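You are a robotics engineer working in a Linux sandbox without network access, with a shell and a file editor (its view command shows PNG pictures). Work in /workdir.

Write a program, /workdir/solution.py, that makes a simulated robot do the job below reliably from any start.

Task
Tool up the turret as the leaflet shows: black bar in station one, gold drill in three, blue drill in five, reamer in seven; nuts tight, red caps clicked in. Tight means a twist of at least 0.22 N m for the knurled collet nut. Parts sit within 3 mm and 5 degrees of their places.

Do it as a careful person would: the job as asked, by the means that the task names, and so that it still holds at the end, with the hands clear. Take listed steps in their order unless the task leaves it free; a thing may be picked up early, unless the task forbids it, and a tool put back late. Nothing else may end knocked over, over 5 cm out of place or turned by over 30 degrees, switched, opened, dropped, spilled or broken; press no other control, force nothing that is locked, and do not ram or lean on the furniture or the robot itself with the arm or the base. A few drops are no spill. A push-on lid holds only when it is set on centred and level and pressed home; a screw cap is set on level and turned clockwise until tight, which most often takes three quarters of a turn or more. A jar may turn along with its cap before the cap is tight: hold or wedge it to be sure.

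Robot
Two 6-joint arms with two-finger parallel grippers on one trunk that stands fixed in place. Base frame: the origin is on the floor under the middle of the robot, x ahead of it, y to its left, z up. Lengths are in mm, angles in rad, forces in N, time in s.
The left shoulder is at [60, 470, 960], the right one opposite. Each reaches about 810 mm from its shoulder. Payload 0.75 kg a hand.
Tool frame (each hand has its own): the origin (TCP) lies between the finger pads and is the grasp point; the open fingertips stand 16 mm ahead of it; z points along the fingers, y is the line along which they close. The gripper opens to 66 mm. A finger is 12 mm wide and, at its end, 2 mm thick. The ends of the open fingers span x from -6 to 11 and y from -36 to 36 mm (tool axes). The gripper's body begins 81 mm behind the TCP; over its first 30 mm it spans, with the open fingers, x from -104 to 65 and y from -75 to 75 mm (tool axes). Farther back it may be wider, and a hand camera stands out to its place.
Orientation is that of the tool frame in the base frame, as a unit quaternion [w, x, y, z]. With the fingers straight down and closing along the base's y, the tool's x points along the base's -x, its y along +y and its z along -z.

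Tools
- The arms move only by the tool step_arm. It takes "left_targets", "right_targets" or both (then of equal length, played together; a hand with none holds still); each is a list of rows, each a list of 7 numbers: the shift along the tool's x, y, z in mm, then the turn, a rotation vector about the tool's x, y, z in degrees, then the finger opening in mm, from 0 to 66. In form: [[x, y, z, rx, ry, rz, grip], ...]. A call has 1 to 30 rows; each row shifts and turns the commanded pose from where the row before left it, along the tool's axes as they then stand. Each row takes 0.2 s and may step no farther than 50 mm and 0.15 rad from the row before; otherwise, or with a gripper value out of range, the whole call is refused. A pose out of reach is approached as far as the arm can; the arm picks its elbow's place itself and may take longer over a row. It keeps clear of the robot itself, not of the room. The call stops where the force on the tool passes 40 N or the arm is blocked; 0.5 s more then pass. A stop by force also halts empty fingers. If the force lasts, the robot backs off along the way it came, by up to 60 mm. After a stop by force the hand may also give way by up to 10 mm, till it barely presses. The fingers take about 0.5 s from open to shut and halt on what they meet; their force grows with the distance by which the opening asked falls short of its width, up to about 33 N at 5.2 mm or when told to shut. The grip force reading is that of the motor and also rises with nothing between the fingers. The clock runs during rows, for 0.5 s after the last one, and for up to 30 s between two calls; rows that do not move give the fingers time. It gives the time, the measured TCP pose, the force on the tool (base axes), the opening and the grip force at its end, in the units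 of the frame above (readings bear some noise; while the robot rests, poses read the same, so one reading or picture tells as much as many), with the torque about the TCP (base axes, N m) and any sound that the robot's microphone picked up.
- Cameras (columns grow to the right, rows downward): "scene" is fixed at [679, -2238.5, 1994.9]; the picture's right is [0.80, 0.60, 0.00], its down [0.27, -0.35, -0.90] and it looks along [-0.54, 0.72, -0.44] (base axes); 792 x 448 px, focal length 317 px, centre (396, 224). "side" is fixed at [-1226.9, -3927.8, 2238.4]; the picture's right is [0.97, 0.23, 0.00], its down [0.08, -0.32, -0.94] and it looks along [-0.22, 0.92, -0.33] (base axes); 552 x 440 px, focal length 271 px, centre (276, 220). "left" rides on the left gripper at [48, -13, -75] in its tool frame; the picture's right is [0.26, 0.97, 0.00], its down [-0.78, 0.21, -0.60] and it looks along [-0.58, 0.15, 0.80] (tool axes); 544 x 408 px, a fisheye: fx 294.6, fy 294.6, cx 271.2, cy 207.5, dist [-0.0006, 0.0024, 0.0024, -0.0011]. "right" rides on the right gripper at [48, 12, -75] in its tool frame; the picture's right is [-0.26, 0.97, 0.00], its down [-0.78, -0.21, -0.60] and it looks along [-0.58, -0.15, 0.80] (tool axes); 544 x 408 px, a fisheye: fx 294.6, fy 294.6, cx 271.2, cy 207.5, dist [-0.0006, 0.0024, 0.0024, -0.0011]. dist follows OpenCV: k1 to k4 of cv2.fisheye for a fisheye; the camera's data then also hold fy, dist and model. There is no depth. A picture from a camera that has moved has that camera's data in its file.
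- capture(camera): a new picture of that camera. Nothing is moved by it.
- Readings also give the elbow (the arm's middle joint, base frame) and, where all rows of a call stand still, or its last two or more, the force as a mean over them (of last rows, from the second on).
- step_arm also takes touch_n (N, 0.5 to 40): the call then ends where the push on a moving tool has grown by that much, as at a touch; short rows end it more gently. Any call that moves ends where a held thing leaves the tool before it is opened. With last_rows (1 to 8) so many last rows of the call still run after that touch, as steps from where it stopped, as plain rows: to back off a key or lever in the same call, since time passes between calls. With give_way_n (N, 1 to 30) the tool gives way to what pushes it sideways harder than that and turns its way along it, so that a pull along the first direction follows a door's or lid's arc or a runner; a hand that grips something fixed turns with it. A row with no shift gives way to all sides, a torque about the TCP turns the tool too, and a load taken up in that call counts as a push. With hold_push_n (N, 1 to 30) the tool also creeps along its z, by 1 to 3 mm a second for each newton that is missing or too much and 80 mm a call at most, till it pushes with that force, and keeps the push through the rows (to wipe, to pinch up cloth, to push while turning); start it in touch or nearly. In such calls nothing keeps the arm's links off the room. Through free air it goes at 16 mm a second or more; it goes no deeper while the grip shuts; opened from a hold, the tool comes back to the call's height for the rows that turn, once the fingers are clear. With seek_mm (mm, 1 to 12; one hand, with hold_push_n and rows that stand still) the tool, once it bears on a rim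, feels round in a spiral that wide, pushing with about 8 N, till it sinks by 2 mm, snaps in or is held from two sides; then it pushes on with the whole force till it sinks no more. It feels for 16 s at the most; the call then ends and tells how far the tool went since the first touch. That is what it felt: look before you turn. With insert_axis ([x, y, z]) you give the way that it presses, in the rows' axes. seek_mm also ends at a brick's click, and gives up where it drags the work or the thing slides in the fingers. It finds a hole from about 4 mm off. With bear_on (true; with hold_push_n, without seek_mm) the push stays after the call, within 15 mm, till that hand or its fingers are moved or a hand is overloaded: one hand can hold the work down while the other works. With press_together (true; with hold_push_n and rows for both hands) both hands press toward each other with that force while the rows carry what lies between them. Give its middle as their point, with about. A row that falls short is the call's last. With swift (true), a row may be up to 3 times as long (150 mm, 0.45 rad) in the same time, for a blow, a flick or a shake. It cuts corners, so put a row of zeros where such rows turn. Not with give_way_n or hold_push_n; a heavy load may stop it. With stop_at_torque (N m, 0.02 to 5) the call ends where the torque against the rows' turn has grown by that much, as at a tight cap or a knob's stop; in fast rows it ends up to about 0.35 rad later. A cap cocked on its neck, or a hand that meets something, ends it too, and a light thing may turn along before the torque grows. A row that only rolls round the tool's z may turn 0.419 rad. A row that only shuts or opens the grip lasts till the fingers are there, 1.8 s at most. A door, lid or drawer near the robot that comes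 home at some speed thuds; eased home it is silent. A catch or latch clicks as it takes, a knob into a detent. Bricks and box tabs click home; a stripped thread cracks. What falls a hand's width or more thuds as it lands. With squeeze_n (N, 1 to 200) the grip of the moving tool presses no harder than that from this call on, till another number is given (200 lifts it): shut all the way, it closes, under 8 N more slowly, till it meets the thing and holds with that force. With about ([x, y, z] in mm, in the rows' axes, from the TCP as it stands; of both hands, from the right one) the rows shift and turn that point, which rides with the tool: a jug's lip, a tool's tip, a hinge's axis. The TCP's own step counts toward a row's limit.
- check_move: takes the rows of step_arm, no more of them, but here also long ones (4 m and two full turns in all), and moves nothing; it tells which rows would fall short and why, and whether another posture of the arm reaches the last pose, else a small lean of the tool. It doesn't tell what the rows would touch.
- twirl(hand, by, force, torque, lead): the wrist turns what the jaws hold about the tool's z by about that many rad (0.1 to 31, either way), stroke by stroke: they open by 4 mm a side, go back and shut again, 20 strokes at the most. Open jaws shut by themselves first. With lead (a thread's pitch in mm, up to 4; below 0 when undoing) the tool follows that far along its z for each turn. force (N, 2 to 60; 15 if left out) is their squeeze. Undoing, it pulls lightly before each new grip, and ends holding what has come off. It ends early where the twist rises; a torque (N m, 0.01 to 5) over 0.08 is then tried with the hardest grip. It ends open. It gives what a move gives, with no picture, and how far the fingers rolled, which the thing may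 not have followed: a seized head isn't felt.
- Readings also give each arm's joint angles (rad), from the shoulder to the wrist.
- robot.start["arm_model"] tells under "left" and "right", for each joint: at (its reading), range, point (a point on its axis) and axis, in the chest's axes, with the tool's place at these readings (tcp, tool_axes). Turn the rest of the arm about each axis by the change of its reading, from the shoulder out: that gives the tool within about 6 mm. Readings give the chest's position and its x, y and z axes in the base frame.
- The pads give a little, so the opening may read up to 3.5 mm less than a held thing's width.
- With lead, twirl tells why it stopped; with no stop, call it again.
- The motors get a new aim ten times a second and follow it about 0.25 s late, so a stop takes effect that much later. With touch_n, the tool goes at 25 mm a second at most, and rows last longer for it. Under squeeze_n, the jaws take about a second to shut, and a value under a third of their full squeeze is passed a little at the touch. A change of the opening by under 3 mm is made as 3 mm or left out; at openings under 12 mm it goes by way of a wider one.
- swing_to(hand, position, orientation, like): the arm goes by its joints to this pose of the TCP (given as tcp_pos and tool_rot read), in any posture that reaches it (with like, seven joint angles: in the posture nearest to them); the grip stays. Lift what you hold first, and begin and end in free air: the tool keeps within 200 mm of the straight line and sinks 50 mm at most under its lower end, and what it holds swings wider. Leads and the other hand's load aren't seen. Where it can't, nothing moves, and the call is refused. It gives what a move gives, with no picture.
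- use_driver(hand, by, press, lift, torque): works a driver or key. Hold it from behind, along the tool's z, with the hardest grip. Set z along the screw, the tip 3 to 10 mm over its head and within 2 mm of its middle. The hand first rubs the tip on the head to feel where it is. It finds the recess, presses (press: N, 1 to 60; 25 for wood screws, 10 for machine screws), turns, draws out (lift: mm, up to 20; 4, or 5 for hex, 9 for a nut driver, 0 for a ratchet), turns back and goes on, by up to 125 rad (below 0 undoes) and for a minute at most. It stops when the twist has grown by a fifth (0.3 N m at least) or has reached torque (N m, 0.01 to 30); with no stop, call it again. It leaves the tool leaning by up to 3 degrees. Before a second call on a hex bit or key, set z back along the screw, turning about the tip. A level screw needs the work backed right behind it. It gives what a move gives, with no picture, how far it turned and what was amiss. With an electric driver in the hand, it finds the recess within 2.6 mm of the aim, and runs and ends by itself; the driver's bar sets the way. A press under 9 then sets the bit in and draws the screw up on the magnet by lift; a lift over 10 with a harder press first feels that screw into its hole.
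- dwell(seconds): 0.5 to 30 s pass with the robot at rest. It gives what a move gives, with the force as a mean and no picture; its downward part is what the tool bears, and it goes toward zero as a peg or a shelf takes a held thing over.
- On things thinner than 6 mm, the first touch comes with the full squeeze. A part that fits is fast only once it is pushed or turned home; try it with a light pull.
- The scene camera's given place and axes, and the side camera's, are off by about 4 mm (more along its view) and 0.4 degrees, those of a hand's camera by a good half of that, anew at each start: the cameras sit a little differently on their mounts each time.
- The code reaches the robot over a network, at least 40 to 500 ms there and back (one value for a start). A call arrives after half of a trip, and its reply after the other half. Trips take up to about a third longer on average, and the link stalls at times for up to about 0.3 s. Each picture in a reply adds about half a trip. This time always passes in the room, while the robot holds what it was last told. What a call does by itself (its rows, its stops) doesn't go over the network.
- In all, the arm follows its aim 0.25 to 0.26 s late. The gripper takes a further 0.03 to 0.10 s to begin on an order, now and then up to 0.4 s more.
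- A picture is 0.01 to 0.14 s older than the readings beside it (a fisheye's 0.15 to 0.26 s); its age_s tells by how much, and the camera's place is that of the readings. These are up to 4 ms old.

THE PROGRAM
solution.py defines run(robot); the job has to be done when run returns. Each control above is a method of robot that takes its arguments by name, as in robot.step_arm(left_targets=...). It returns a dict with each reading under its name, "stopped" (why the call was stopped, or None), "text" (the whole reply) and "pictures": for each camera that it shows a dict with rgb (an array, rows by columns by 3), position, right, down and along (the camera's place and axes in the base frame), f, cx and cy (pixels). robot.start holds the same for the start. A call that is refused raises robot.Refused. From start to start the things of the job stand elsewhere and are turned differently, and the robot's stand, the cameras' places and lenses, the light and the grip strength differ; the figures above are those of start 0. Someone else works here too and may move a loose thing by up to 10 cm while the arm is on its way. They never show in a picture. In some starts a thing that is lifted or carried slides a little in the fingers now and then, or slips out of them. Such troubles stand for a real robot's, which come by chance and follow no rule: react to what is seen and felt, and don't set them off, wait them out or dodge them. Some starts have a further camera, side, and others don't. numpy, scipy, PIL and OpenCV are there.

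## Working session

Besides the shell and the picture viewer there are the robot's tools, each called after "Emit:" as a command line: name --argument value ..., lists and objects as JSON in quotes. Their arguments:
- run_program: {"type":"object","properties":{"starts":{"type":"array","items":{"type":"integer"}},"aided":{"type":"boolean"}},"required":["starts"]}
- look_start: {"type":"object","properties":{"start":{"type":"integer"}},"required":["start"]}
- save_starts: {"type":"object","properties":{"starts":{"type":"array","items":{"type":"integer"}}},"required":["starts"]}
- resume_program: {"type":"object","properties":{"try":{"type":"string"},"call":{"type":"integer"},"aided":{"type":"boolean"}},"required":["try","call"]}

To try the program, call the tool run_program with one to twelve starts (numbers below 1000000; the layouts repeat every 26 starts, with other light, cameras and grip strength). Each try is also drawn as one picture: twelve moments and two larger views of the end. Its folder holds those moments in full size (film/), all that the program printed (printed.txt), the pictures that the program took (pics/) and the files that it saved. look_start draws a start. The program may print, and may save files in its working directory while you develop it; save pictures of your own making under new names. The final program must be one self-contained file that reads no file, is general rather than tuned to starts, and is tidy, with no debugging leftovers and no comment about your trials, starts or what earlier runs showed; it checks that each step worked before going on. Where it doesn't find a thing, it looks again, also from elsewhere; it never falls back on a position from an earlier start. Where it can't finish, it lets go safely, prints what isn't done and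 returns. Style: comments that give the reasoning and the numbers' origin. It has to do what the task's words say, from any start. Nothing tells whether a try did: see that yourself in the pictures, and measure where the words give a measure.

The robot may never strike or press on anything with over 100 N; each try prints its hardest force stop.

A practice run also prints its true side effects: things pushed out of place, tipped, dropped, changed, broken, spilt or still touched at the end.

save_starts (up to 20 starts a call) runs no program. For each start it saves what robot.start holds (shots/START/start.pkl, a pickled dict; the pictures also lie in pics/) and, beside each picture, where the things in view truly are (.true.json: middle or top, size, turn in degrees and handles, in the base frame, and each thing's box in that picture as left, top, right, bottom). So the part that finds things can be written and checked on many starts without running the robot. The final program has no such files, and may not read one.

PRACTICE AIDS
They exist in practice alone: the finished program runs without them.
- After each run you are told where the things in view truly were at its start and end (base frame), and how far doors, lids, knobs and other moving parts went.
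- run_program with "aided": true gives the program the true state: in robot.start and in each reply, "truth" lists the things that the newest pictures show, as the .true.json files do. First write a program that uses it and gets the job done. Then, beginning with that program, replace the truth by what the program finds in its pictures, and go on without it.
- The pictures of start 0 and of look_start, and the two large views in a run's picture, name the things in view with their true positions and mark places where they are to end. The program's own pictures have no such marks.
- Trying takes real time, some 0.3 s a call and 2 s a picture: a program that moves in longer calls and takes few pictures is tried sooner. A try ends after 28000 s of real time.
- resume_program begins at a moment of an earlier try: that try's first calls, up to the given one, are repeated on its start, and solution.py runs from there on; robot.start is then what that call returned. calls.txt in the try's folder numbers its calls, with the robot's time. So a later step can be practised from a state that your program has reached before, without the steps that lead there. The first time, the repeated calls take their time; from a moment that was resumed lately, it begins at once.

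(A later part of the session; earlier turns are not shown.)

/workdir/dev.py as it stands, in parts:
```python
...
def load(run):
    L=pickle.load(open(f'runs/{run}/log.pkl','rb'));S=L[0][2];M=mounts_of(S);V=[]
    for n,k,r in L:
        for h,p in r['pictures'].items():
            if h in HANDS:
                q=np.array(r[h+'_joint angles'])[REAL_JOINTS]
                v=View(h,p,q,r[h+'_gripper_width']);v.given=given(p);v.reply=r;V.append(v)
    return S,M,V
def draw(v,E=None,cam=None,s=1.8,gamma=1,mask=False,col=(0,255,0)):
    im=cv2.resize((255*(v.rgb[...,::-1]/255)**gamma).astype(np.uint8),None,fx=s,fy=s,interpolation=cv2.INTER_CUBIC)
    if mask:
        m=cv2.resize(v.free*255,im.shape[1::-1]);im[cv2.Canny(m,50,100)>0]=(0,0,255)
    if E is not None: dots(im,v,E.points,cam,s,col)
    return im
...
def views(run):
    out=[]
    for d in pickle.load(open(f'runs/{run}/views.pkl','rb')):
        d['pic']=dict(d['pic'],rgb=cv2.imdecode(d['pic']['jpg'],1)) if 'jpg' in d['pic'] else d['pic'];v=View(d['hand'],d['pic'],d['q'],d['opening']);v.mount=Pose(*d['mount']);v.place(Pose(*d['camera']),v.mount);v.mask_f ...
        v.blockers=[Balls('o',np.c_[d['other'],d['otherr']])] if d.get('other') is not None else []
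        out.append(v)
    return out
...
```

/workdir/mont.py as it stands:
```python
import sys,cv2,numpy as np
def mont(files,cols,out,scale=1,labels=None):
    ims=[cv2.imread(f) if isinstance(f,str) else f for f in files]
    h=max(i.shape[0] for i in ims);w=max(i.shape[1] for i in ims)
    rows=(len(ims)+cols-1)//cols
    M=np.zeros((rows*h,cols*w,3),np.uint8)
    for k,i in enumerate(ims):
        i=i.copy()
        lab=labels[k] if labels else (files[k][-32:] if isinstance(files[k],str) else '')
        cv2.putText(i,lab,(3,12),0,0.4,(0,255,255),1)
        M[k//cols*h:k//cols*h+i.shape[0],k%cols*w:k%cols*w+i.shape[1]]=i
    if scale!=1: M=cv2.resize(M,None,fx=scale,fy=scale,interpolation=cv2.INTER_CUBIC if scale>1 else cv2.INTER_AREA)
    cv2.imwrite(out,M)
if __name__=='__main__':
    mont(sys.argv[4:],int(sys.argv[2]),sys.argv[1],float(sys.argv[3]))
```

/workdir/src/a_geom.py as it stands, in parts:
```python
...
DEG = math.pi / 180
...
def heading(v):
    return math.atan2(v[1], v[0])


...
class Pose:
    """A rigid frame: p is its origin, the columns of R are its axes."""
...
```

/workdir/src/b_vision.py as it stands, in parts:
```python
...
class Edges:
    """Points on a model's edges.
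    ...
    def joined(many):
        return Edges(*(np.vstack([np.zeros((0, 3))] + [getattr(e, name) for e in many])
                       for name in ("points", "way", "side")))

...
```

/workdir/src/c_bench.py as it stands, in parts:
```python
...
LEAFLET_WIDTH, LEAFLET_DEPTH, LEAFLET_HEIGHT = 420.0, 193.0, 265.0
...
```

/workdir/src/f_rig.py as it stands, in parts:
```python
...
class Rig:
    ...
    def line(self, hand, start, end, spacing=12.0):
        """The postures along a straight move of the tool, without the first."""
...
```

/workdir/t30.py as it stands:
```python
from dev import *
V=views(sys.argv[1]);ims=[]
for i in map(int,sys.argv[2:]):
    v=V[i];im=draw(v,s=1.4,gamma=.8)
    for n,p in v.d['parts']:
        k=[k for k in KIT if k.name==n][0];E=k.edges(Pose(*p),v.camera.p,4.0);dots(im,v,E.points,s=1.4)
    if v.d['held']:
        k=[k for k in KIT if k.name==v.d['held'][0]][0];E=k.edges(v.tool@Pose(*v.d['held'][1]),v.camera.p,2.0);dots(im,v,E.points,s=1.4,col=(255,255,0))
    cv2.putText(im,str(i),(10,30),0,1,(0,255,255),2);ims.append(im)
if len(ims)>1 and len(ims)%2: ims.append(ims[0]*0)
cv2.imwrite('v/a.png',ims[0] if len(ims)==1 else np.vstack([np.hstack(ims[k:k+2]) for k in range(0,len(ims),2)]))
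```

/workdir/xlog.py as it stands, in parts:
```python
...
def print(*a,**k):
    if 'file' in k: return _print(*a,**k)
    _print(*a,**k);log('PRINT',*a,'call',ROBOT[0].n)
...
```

```bash
cd /workdir && cp -r src bak/src_c5 && grep -nE "PRINT|TAKE|PUT| AT |SPANNER|REVIEW|STOCK|!!|ASIDE" runs/031_start5/log.txt | cut -c1-230
```

```text
1:REVIEW 
2:STOCK missing [] odd [] call 61
4:TAKE red cap right lean 20 h26 spin 290 open 46 cost 0.1 [-145.7 -124.1    0.3] lift 22.0 call 61 t 91.2
7: PUT [-58.7 -58.7  47.5] spin 50 cost 0.0 lift 37.0 w 28.1 call 75
10:      !! 90 None snap
13: AT the red cap of station 2 v [32] a0.67 c1.00 n123 [-0.1  0.  49. ] home True T[-0.3 -0.5 -0.8] t0/1 y-113 t 151.9
15:TAKE red cap right lean 30 h26 spin 0 open 46 cost 0.3 [-161.1 -453.2    0.2] lift 22.0 call 98 t 151.9
18: PUT [ 58.7 -58.7  47.5] spin 40 cost 0.0 lift 37.0 w 28.4 call 111
22:      !! 128 None snap
24: AT the red cap of station 4 v [37] a0.66 c1.00 n114 [-0.3 -0.1 48.7] home True T[ 0.4 -0.4 -0.5] t0/1 y22 t 198.2
26:TAKE red cap right lean 30 h26 spin 260 open 46 cost 2.6 [ 141.4 -306.7    0.1] lift 22.0 call 133 t 198.2
29: PUT [-180.  100.    0.] spin 70 cost 0.3 lift 22.0 w 28.4 call 147
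33:TAKE red cap left lean 30 h26 spin 160 open 46 cost 0.2 [-180.  100.    0.] lift 22.0 call 165 t 241.4
36: PUT [58.7 58.7 47.5] spin 340 cost 0.3 lift 37.0 w 28.4 call 180
40:      !! 197 None snap
42: AT the red cap of station 6 v [46] a0.71 c1.00 n117 [-0.3 -0.  48.7] home True T[ 0.4  0.4 -0.5] t0/1 y142 t 294.3
44:TAKE red cap right lean 20 h26 spin 280 open 46 cost 8.3 [ 142.8 -245.7    0.1] lift 22.0 call 202 t 294.3
47: PUT [ -80. -220.   22.] spin 180 cost 0.1 lift 22.0 w 28.4 call 217
51:TAKE red cap right lean 30 h26 spin 180 open 46 cost 0.2 [ -80. -220.   22.] lift 22.0 call 233 t 338.8
52:PRINT At the red cap of station 8: a reducing sleeve has been moved. call 238
53:REVIEW red2 0.79/460 red4 0.77/597 red6 0.79/579
54:STOCK missing [] odd [] call 276
56:TAKE red cap right lean 30 h26 spin 100 open 46 cost 0.2 [ -77.7 -220.5   22.2] lift 22.0 call 276 t 399.7
57:PRINT At the red cap of station 8: a reducing sleeve has been moved. call 281
58:REVIEW red2 0.79/470 red4 0.78/586 red6 0.79/574
59:STOCK missing [] odd [] call 319
61:TAKE red cap right lean 30 h26 spin 120 open 46 cost 0.2 [ -77.6 -220.4   22.1] lift 22.0 call 319 t 471.7
62:PRINT At the red cap of station 8: a reducing sleeve has been moved. call 324
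63:REVIEW red2 0.79/459 red4 0.78/587 red6 0.79/572
64:STOCK missing [] odd [] call 362
66:TAKE collet holder left lean 20 h65 spin 70 open 48 cost 0.0 [ 77.  138.9  -0. ] lift 27.0 call 362 t 543.5
69: PUT [ 0.  83.  25.5] spin 320 cost 0.0 lift 62.0 w 31.3 call 380
73: AT the collet holder of station 7 v [115] a0.72 c1.00 n211 [ 0.6 -0.1 25.1] home True T[-0.9  0.2  1.1] t0/1 y106 t 605.4
75:TAKE collet holder left lean 40 h65 spin 280 open 48 cost 0.5 [ 50.1 356.    0.1] lift 22.0 call 403 t 605.4
78: PUT [  0.  -83.   25.5] spin 330 cost 0.5 lift 62.0 w 31.3 call 416
82: AT the collet holder of station 3 v [120] a0.65 c1.00 n213 [ 0.4 -0.3 25.9] home True T[-0.2  0.4  0.4] t0/0 y-155 t 659.9
84:TAKE spring collet right lean 50 h36 spin 90 open 40 cost 1.1 [  14.7 -228.    -0.4] lift 52.0 call 448 t 659.9
87: PUT [ 1.2 82.6 75.6] spin 70 cost 2.0 lift 47.0 w 23.0 call 464
92: AT the spring collet of station 7 v [125] a0.57 c1.00 n87 [ 1.  -0.2 76.2] home True T[ 0.1  0.3 -0.2] t0/1 y146 t 718.7
94:TAKE spring collet right lean 40 h36 spin 150 open 40 cost 4.3 [ 248.9 -283.1   -0.3] lift 22.0 call 493 t 718.7
97: PUT [  0.  -83.4  76.4] spin 100 cost 0.6 lift 47.0 w 23.2 call 507
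102: AT the spring collet of station 3 v [130] a0.63 c1.00 n90 [ 0.2 -0.6 77. ] home True T[-0.3  1.8 -1. ] t0/0 y-151 t 761.2
104:TAKE reamer right lean 50 h52 spin 290 open 28 cost 0.9 [  61.9 -303.1    4.1] lift 52.0 call 528 t 761.2
107: PUT [ 0.7 82.5 76.2] spin 70 cost 1.7 lift 62.0 w 10.8 call 544
112: AT the reamer of station 7 v [135] a0.69 c1.00 n75 [ 0.6 -0.5 75.5] home True T[0.4 0.7 0.5] t0/0 y-107 t 816.2
114:TAKE gold drill right lean 30 h52 spin 350 open 28 cost 0.4 [  60.1 -193.     4.4] lift 52.0 call 573 t 816.2
117: PUT [  0.3 -83.9  77. ] spin 40 cost 0.1 lift 62.0 w 10.8 call 588
122: AT the gold drill of station 3 v [140] a0.49 c1.00 n93 [ 0.3 -0.2 76.8] home True T[-0.5 -0.1 -0.8] t0/0 y-150 t 864.0
124:TAKE collet nut left lean 30 h15 spin 340 open 58 cost 0.3 [-151.8  266.5   -0.2] lift 22.0 call 612 t 864.0
127: PUT [ 1.2 82.6 97.6] spin 290 cost 0.4 lift 102.0 w 40.5 call 626
135: AT the collet nut of station 7 v [146] a0.60 c0.86 n136 [ 1.3 -1.2 97.2] home True T[-1.2  1.1  0.9] t0/1 y-147 t 915.8
136:SPANNER left collet nut lean 0 spin 400 call 654
146:SPANNER left collet holder lean 60 spin 250 call 720
148:SPANNER right collet nut lean 50 spin 70 call 730
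161:TAKE collet nut left lean 40 h15 spin 50 open 58 cost 0.7 [-120.   127.5    0.1] lift 22.0 call 753 t 1135.6
164: PUT [  0.  -83.4  98.4] spin 320 cost 1.0 lift 112.0 w 41.3 call 767
172: AT the collet nut of station 3 v [155] a0.69 c1.00 n136 [ 0.7 -0.6 97.8] home True T[-0.8  0.7  0.3] t0/1 y111 t 1197.2
173:SPANNER right collet nut lean 30 spin 460 call 802
188:SPANNER right collet holder lean 70 spin 70 call 886
190:SPANNER left collet nut lean 40 spin 290 call 894
204:TAKE boring holder left lean 30 h54 spin 340 open 62 cost 0.2 [-123.1  386.4   -0.1] lift 22.0 call 922 t 1444.2
207: PUT [83.  -0.  25.5] spin 330 cost 2.4 lift 62.0 w 45.6 call 938
211: AT the boring holder of station 5 v [163] a0.81 c1.00 n169 [ 1.3 -0.3 25.2] home True T[-0.9  0.3  0.8] t0/1 y174 t 1505.2
213:TAKE boring holder left lean 30 h54 spin 110 open 62 cost 1.9 [228.1 265.   -0.7] lift 22.0 call 966 t 1505.2
216: PUT [-83.    0.   25.5] spin 340 cost 0.4 lift 62.0 w 44.3 call 980
217:      !! 981 stopped in row 5 (left hand): the force on the tool passed its limit at 40 N (the readings are from after the stop); the commanded pose is now the measured one None
218:PRINT At the boring holder of station 1: the left arm was stopped in row 5 (left hand): the force on the tool passed its limit at 40 N (the readings are from after the stop); the commanded pose is now the measured one. call 98
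220: PUT [-90. 220.   0.] spin 180 cost 0.2 lift 22.0 w 44.3 call 985
221:      !! 986 stopped in row 3 (left hand): the force on the tool passed its limit at 40 N (the readings are from after the stop); the commanded pose is now the measured one None
222:PRINT Putting down the boring holder: the left arm was stopped in row 3 (left hand): the force on the tool passed its limit at 40 N (the readings are from after the stop); the commanded pose is now the measured one. call 986
224: PUT [-90. 220.   0.] spin 180 cost 0.2 lift 22.0 w 44.3 call 990
225:      !! 991 stopped in row 3 (left hand): the force on the tool passed its limit at 40 N (the readings are from after the stop); the commanded pose is now the measured one None
226:PRINT Putting down the boring holder: the left arm was stopped in row 3 (left hand): the force on the tool passed its limit at 40 N (the readings are from after the stop); the commanded pose is now the measured one. call 991
228: PUT [-90. 220.   0.] spin 180 cost 0.2 lift 22.0 w 44.3 call 995
232:REVIEW red2 0.80/452 red4 0.78/520 red6 0.78/537 col7 0.64/351 col3 0.68/383 rea7 0.68/358 gol3 0.53/356 col7 0.68/557 col3 0.74/556 bor5 0.82/664
233:STOCK missing [] odd [] call 1049
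235:TAKE boring holder left lean 20 h54 spin 10 open 62 cost 0.1 [-91.1 219.4  -0.3] lift 22.0 call 1049 t 1607.0
238: PUT [-83.    0.   25.5] spin 310 cost 0.0 lift 62.0 w 44.6 call 1063
242: AT the boring holder of station 1 v [193] a0.77 c1.00 n168 [ 1.2 -0.7 25.5] home True T[-0.8  0.4  0.5] t0/1 y-154 t 1667.8
244:TAKE reducing sleeve left lean 40 h38 spin 200 open 46 cost 0.5 [-159.4   44.9   -0.1] lift 22.0 call 1086 t 1667.8
247: PUT [83.5 -0.3 66.2] spin 330 cost 1.2 lift 52.0 w 28.1 call 1099
252: AT the reducing sleeve of station 5 v [198] a0.76 c1.00 n98 [ 1.1 -0.2 67.2] home True T[-1.1  0.2  0.3] t0/0 y129 t 1711.0
254:TAKE reducing sleeve right lean 30 h38 spin 160 open 46 cost 0.7 [ 128.6 -149.7   -0.4] lift 22.0 call 1121 t 1711.0
257: PUT [-82.5  -0.1  66.5] spin 60 cost 0.1 lift 52.0 w 28.9 call 1135
262: AT the reducing sleeve of station 1 v [203] a0.74 c1.00 n97 [ 0.4  0.5 68. ] home True T[ 0.7 -0.5 -0.5] t0/0 y-85 t 1758.0
264:TAKE blue drill right lean 40 h52 spin 200 open 28 cost 0.6 [  60.1 -356.6    4.8] lift 52.0 call 1157 t 1758.0
267: PUT [84.  -0.2 67.2] spin 30 cost 6.5 lift 62.0 w 10.8 call 1172
268:PRINT At the blue drill of station 5: the right arm does not reach there. call 1172
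270: PUT [-82.7   0.4  68. ] spin 80 cost 0.5 lift 62.0 w 10.8 call 1176
275:REVIEW red2 0.80/439 red4 0.77/505 red6 0.79/521 col7 0.48/225 col3 0.65/224 rea7 0.68/282 gol3 0.50/213 col7 0.60/278 col3 0.71/140 bor5 0.70/326 bor1 0.79/433
276:STOCK missing [] odd [] call 1239
278:TAKE blue drill left lean 40 h52 spin 330 open 28 cost 0.6 [-83.4  -0.2  67.9] lift 62.0 call 1239 t 1859.7
281: PUT [84.  -0.2 67.2] spin 340 cost 0.7 lift 62.0 w 10.8 call 1258
286: AT the blue drill of station 5 v [231] a0.42 c1.00 n59 [ 1.2 -0.2 66.9] home True T[-1.3  0.1 -0.9] t0/0 y-151 t 1922.8
288:TAKE black bar right lean 30 h52 spin 30 open 28 cost 0.4 [  59.3 -247.9    3.9] lift 52.0 call 1280 t 1922.8
291: PUT [-82.7   0.4  68. ] spin 60 cost 0.1 lift 62.0 w 10.8 call 1296
296: AT the black bar of station 1 v [236] a0.50 c1.00 n79 [ 1.2  0.1 68.5] home True T[-0.9 -0.8 -2.5] t0/1 y-133 t 1977.0
297:REVIEW red2 0.81/582 red4 0.76/505 red6 0.77/418 col7 0.71/506 col3 0.67/501 rea7 0.63/222 gol3 0.60/219 col7 0.70/607 col3 0.72/623 bor5 0.71/470 bor1 0.79/619 blu5 0.59/149 bla1 0.56/329
298:PRINT Not done: the red cap of station 8. call 1336
```

```bash
cd /workdir && grep -nE "SPANNER|swing" runs/031_start5/log.txt | cut -c1-200
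```

```text
136:SPANNER left collet nut lean 0 spin 400 call 654
138:   swing 400>160 got 0.1 [-1.6  1.   1.7] F [ 7.8 -6.8  6.8] tw 0.19
139:   swing 400>160 got 0.2 [-1.1  1.8 -1.1] F [ 10.2 -10.    1.5] tw 0.16
140:   swing 400>160 got -0.2 [ 0.4  1.  -3.9] F [ 13.9 -12.1   0.4] tw 0.12
141:   swing 400>160 got -0.3 [-0.6  1.8 -4. ] F [-10.6   8.2   0.7] tw 0.14
142:   swing 400>160 got 0.5 [-0.9  1.6 -6.8] F [ 11.9 -11.3   0.4] tw 0.18
143:   swing 400>160 got -0.0 [-0.1  1.4 -5.1] F [-1.  -0.7  0.1] tw 0.13
144:   swing 400>160 got 0.5 [-0.7  1.8 -4.9] F [-5.8  3.6  0.3] tw 0.17
145:   swing 400>160 got 0.2 [-0.2  1.8 -6. ] F [ 2.2 -3.2 -0.2] tw 0.13
146:SPANNER left collet holder lean 60 spin 250 call 720
148:SPANNER right collet nut lean 50 spin 70 call 730
150:   swing 250>253 got -0.4 [0.3 1.4 0.4] F [12.5 -3.5 -4.5] tw -0.54 other 0.13 [-6.  -9.7  5.8]
151:   swing 253>256 got -0.3 [0.3 1.4 0.4] F [12.9 -2.  -4.4] tw -0.56 other 0.27 [-6.  -9.4  6.1]
152:   swing 256>259 got -0.3 [0.3 1.8 0.5] F [12.9 -3.  -3.9] tw -0.71 other 0.31 [-5.  -7.4  5. ]
153:   swing 259>262 got -0.4 [-0.1  1.3  0.2] F [ 6.7 -1.6 -5.1] tw -0.54 other 0.28 [-6.9 -9.3  6.6]
154:   swing 262>265 got -0.8 [-0.1  1.   0.3] F [11.3 -3.3 -5.7] tw -0.76 other 0.54 [-5.5 -7.8  5.9]
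155:   swing 265>268 got -0.7 [-0.2  0.9  0.5] F [11.  -3.9 -5.4] tw -0.64 other 0.51 [-5.1 -7.6  5.3]
156:   swing 268>271 got -0.6 [-0.1  0.5  0.5] F [ 9.8 -2.  -4.9] tw -0.62 other 0.44 [-4.5 -8.1  5.9]
157:   swing 271>274 got -0.9 [ 0.2 -0.1  0.4] F [10.6 -2.9 -5.2] tw -0.72 other 0.42 [-4.9 -8.2  4.8]
158:   swing 274>277 got -0.8 [ 0.3 -0.3  0.2] F [10.2 -4.4 -7. ] tw -0.76 other 0.60 [-5.  -8.1  4.6]
159:   swing 277>280 got -0.9 [ 0.4 -0.5  0.4] F [ 9.2 -2.3 -5.3] tw -1.03 other 0.78 [-4.7 -7.7  4.2]
173:SPANNER right collet nut lean 30 spin 460 call 802
175:   swing 460>340 got 0.1 [-1.9  2.2 -0.7] F [-11.5 -15.3   1.5] tw 0.31
176:   swing 460>340 got 0.2 [-1.6  1.8 -0.5] F [-11.9 -15.8   3. ] tw 0.29
177:   swing 460>340 got 0.7 [-0.5  1.  -1.5] F [ -9.9 -12.5   1.5] tw 0.22
178:   swing 460>340 got 0.3 [-1.5  1.2 -1.3] F [-11.4 -14.3   1.4] tw 0.29
179:   swing 460>340 got 0.3 [-1.4  1.5 -1.8] F [-11.9 -15.8   2.9] tw 0.29
180:   swing 460>340 got 0.5 [-2.1  1.2 -2.7] F [ -8.9 -13.8   1.7] tw 0.22
181:   swing 460>340 got 0.1 [-0.7  1.4 -2.7] F [-10.8 -14.    2.9] tw 0.20
182:   swing 460>340 got 0.6 [-2.   1.9 -2.9] F [-12.3 -15.3   5.1] tw 0.31
183:   swing 460>340 got 0.1 [-1.6  2.1 -2.1] F [-12.9 -15.2   4.1] tw 0.33
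184:   swing 460>340 got 0.2 [-2.6  2.  -4.2] F [-14.2 -16.    3.8] tw 0.34
185:   swing 460>340 got 0.3 [-1.8  2.  -4.2] F [-12.3 -14.3   3.9] tw 0.33
186:   swing 460>340 got 0.8 [-2.6  2.5 -5.1] F [-10.8 -13.4   1.7] tw 0.27
187:   swing 460>340 got 0.4 [-2.8  2.4 -5.5] F [-12.4 -15.    3. ] tw 0.30
188:SPANNER right collet holder lean 70 spin 70 call 886
190:SPANNER left collet nut lean 40 spin 290 call 894
192:   swing 70>73 got -0.3 [-0.5  0.7 -0.4] F [-8.9 -3.9  4.9] tw -0.34 other -0.06 [-0.2  1.4  2.9]
193:   swing 73>76 got -0.4 [-0.6  0.4 -0.7] F [-9.3 -2.7  6.2] tw -0.50 other 0.06 [ 1.7 -1.7  4.1]
194:   swing 76>79 got -0.7 [-0.6  0.6 -0.6] F [-9.  -3.3  4.9] tw -0.40 other 0.10 [ 2.  -1.8  2.5]
195:   swing 79>82 got -0.6 [-1.1  0.9 -0.5] F [-8.7 -1.9  5.1] tw -0.34 other 0.02 [ 1.5 -2.   0.6]
196:   swing 82>85 got -0.5 [-1.1  0.9 -0.3] F [-10.6  -3.4   5.3] tw -0.57 other 0.18 [ 1.4 -1.1  1.4]
197:   swing 85>88 got -0.4 [-0.6  1.1 -0.7] F [-10.5  -3.4   5.4] tw -0.41 other 0.13 [-0.1 -0.5  2. ]
198:   swing 88>91 got -0.4 [-0.5  0.7 -0.7] F [-10.5  -3.7   4.9] tw -0.51 other 0.18 [ 0.1 -0.7  1.9]
199:   swing 91>94 got -0.5 [-0.3  0.6 -0.5] F [-12.9  -4.9   6.2] tw -0.74 other 0.34 [ 0.6 -0.2  1.2]
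200:   swing 94>97 got -0.6 [-0.2  0.5 -0.6] F [-12.9  -5.1   6.5] tw -0.75 other 0.40 [-0.4 -0.4  1.2]
201:   swing 97>100 got -0.5 [-0.1 -0.1 -0.4] F [-15.1  -6.1   5.7] tw -0.83 other 0.45 [ 0.6 -0.7  1.9]
202:   swing 70>73 got -0.4 [-0.8  0.6  0.7] F [-8.8 -0.7  4.1] tw -0.89 other 0.53 [-0.7 -1.3  0.7]
```

```bash
cd /workdir && ls runs/031_start5 | head -50; cat runs/031_start5/printed.txt | tail -30; sed -n 213,231p runs/031_start5/log.txt | cut -c1-300; python3 - <<'E'
import pickle
V=pickle.load(open('runs/031_start5/views.pkl','rb'))
for i,d in enumerate(V):
    if 230<d['call']<240 or 275<d['call']<283 or 960<d['call']<1000: print(i,d['call'],d['hand'],d['held'] and d['held'][0])
E
```

```text
calls.txt
film
film.png
log.txt
pics
printed.txt
servo.pkl
solution.py
state_0.pkl
state_1.pkl
state_10.pkl
state_11.pkl
state_12.pkl
state_13.pkl
state_13x.pkl
state_14.pkl
state_15.pkl
state_16.pkl
state_16x.pkl
state_17.pkl
state_2.pkl
state_3.pkl
state_3x.pkl
state_3xx.pkl
state_4.pkl
state_5.pkl
state_6.pkl
state_7.pkl
state_8.pkl
state_9.pkl
views.pkl
At the red cap of station 8: a reducing sleeve has been moved.
At the red cap of station 8: a reducing sleeve has been moved.
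At the red cap of station 8: a reducing sleeve has been moved.
At the boring holder of station 1: the left arm was stopped in row 5 (left hand): the force on the tool passed its limit at 40 N (the readings are from after the stop); the commanded pose is now the measured one.
Putting down the boring holder: the left arm was stopped in row 3 (left hand): the force on the tool passed its limit at 40 N (the readings are from after the stop); the commanded pose is now the measured one.
Putting down the boring holder: the left arm was stopped in row 3 (left hand): the force on the tool passed its limit at 40 N (the readings are from after the stop); the commanded pose is now the measured one.
At the blue drill of station 5: the right arm does not reach there.
Not done: the red cap of station 8.
TAKE boring holder left lean 30 h54 spin 110 open 62 cost 1.9 [228.1 265.   -0.7] lift 22.0 call 966 t 1505.2
  confirm v [164, 165] [0, 0] a0.75 c1.00 d [ 0.5  0.3 -0.2] T[-0.6 -0.3  0.9] t0/0 y-117
  look v166(free) a0.72 n148 dfoot [ 2.2 -0.5  0.6] dax 0.9 corr [ 0. -0.  0.] T[-0.6 -0.3 -0.4] t0/1 y-117
 PUT [-83.    0.   25.5] spin 340 cost 0.4 lift 62.0 w 44.3 call 980
      !! 981 stopped in row 5 (left hand): the force on the tool passed its limit at 40 N (the readings are from after the stop); the commanded pose is now the measured one None
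PRINT At the boring holder of station 1: the left arm was stopped in row 5 (left hand): the force on the tool passed its limit at 40 N (the readings are from after the stop); the commanded pose is now the measured one. call 981
  look v167(free) a0.63 n148 dfoot [ 0.4  0.1 -0.2] dax 0.2 corr [ 0. -0.  0.] T[-1.9  0.1  0.1] t3/2 y-117
 PUT [-90. 220.   0.] spin 180 cost 0.2 lift 22.0 w 44.3 call 985
      !! 986 stopped in row 3 (left hand): the force on the tool passed its limit at 40 N (the readings are from after the stop); the commanded pose is now the measured one None
PRINT Putting down the boring holder: the left arm was stopped in row 3 (left hand): the force on the tool passed its limit at 40 N (the readings are from after the stop); the commanded pose is now the measured one. call 986
  look v168(free) a0.63 n148 dfoot [ 0.1  0.1 -0.1] dax 0.1 corr [0. 0. 0.] T[-2.8 -0.4 -0.1] t6/5 y-117
 PUT [-90. 220.   0.] spin 180 cost 0.2 lift 22.0 w 44.3 call 990
      !! 991 stopped in row 3 (left hand): the force on the tool passed its limit at 40 N (the readings are from after the stop); the commanded pose is now the measured one None
PRINT Putting down the boring holder: the left arm was stopped in row 3 (left hand): the force on the tool passed its limit at 40 N (the readings are from after the stop); the commanded pose is now the measured one. call 991
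  look v169(free) a0.67 n149 dfoot [ 0.1  0.1 -0. ] dax 0.2 corr [-0. -0. -0.] T[-3.6  0.2 -0.3] t8/7 y-116
 PUT [-90. 220.   0.] spin 180 cost 0.2 lift 22.0 w 44.3 call 995
  look v170(free) a0.70 n149 dfoot [1.8 0.6 0.7] dax 1.3 corr [0. 0. 0.] T[-0.3  0.2 -0.1] t1/1 y77
   feel_down True 2.1,0.0,20.1(0) 0.8,1.0,14.3(1) 0.2,-0.1,9.2(0) -0.6,0.1,6.9(-1) -0.7,0.3,3.5(1) -1.3,0.3,0.6(0) F [ 0.5 -0.1 -1. ] lead [0. 0. 0.] call 1005
   lower None -1.3,0.3,0.6(0) -1.2,0.1,0.3(-3) -1.1,0.0,0.2(-6) F [-5.6  4.   8. ] lead [-0.2  0.1 -5.6] call 1007
51 235 right None
52 238 right None
70 276 right None
71 278 right None
72 281 right None
163 966 left None
164 968 left None
165 971 left None
166 980 left boring holder
167 985 left boring holder
168 990 left boring holder
169 995 left boring holder
```

```bash
cd /workdir && python3 t30.py 031_start5 51 52 166 167 && cp v/a.png v/b.png; sed -n 975,1000p runs/031_start5/calls.txt | cut -c1-400
```

```text
975 1517.5 s step_arm
976 1518.3 s step_arm
977 1519.3 s step_arm
978 1520.1 s step_arm
979 1521.0 s step_arm
980 1521.1 s capture
981 1522.8 s step_arm
982 1523.7 s step_arm
983 1524.7 s step_arm
984 1525.5 s step_arm
985 1525.6 s capture
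986 1527.3 s step_arm
987 1528.1 s step_arm
988 1528.9 s step_arm
989 1529.7 s step_arm
990 1529.8 s capture
991 1531.6 s step_arm
992 1532.4 s step_arm
993 1533.4 s step_arm
994 1534.3 s step_arm
995 1534.4 s capture
996 1541.7 s step_arm
997 1542.9 s step_arm
998 1543.9 s step_arm
999 1545.0 s step_arm
1000 1545.0 s capture
```

View /workdir/v/b.png

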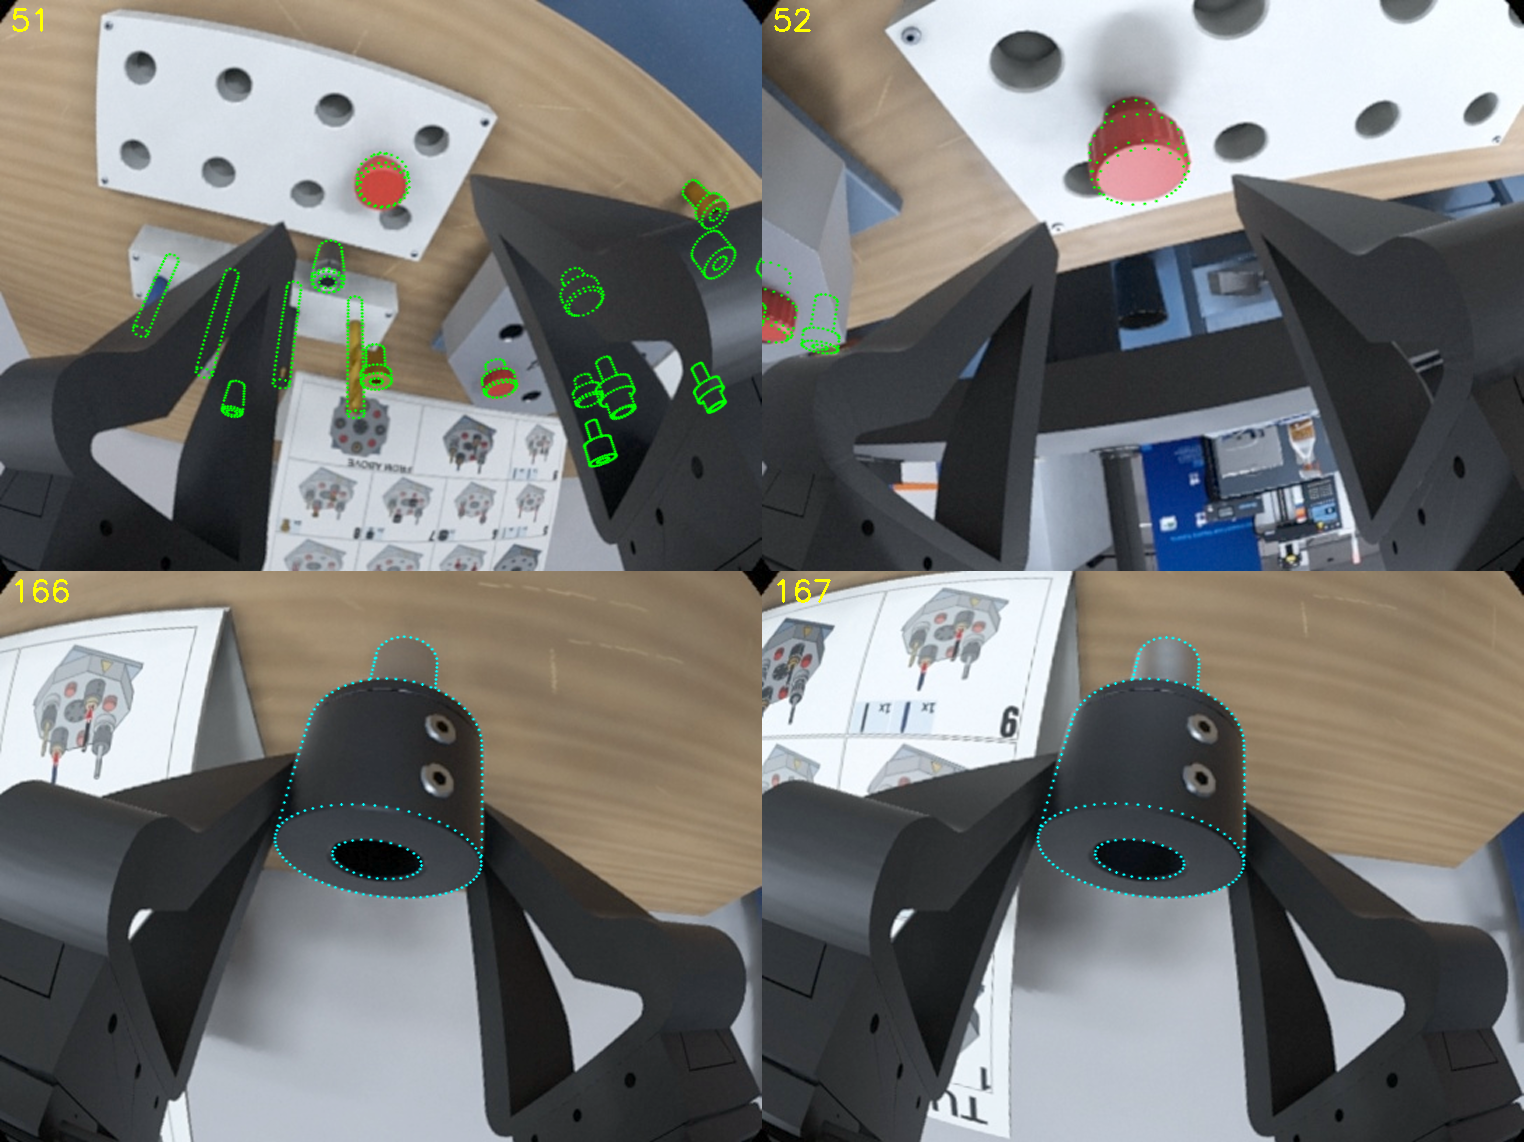

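```bash
cd /workdir && cat > t31.py <<'E'
from dev import *
run=sys.argv[1]
V=views(run);st=pickle.load(open(f'runs/{run}/state_0.pkl','rb'));L=Pose(*st['leaflet']);print(L.p,heading(L.R[:,0])/DEG)
for f in sorted(glob.glob(f'runs/{run}/state_*.pkl')):
    s=pickle.load(open(f,'rb'));print(f[-10:],s['leaflet'][0],heading(s['leaflet'][1][:,0])/DEG,end='; ')
st=pickle.load(open(f'runs/{run}/state_{sys.argv[2]}.pkl','rb'));L=Pose(*st['leaflet'])
h=LEAFLET_WIDTH/2
C=L(np.array([(0,-h,0),(0,h,0),(LEAFLET_DEPTH,h,LEAFLET_HEIGHT),(LEAFLET_DEPTH,-h,LEAFLET_HEIGHT),(LEAFLET_DEPTH,h,0),(LEAFLET_DEPTH,-h,0)]))
E=Edges.joined([Edges.line(C[a],C[b],5) for a,b in ((0,1),(1,2),(2,3),(3,0),(1,4),(0,5),(4,5))])
ims=[]
for i in map(int,sys.argv[3:]):
    v=V[i];im=draw(v,E,s=1.4,gamma=.8);cv2.putText(im,str(i),(10,30),0,1,(0,255,255),2);ims.append(im)
if len(ims)>1 and len(ims)%2: ims.append(ims[0]*0)
cv2.imwrite('v/a.png',ims[0] if len(ims)==1 else np.vstack([np.hstack(ims[k:k+2]) for k in range(0,len(ims),2)]))
E
python3 t31.py 031_start5 13 164 166 167 169; python3 - <<'E'
import json,glob
for f in sorted(glob.glob('/workdir/shots/5/pics/*scene*.true.json')):
    for t in json.load(open(f)):
        if 'leaf' in t['name'] or 'sheet' in t['name'] or 'instr' in t['name']: print(t)
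E
```

```text
[205. -10.   0.] -4.5
tate_0.pkl [205. -10.   0.] -4.5; tate_1.pkl [205. -10.   0.] -4.5; ate_10.pkl [205. -10.   0.] -4.5; ate_11.pkl [205. -10.   0.] -4.5; ate_12.pkl [205. -10.   0.] -4.5; ate_13.pkl [205. -10.   0.] -4.5; te_13x.pkl [205. -10.   0.] -4.5; ate_14.pkl [205. -10.   0.] -4.5; ate_15.pkl [205. -10.   0.] -4.5; ate_16.pkl [205. -10.   0.] -4.5; te_16x.pkl [205. -10.   0.] -4.5; ate_17.pkl [205. -10.   0.] -4.5; tate_2.pkl [205. -10.   0.] -4.5; tate_3.pkl [205. -10.   0.] -4.5; ate_3x.pkl [205. -10.   0.] -4.5; te_3xx.pkl [205. -10.   0.] -4.5; tate_4.pkl [205. -10.   0.] -4.5; tate_5.pkl [205. -10.   0.] -4.5; tate_6.pkl [205. -10.   0.] -4.5; tate_7.pkl [205. -10.   0.] -4.5; tate_8.pkl [205. -10.   0.] -4.5; tate_9.pkl [205. -10.   0.] -4.5; Traceback (most recent call last):
  File "<stdin>", line 4, in <module>
TypeError: string indices must be integers, not 'str'
```

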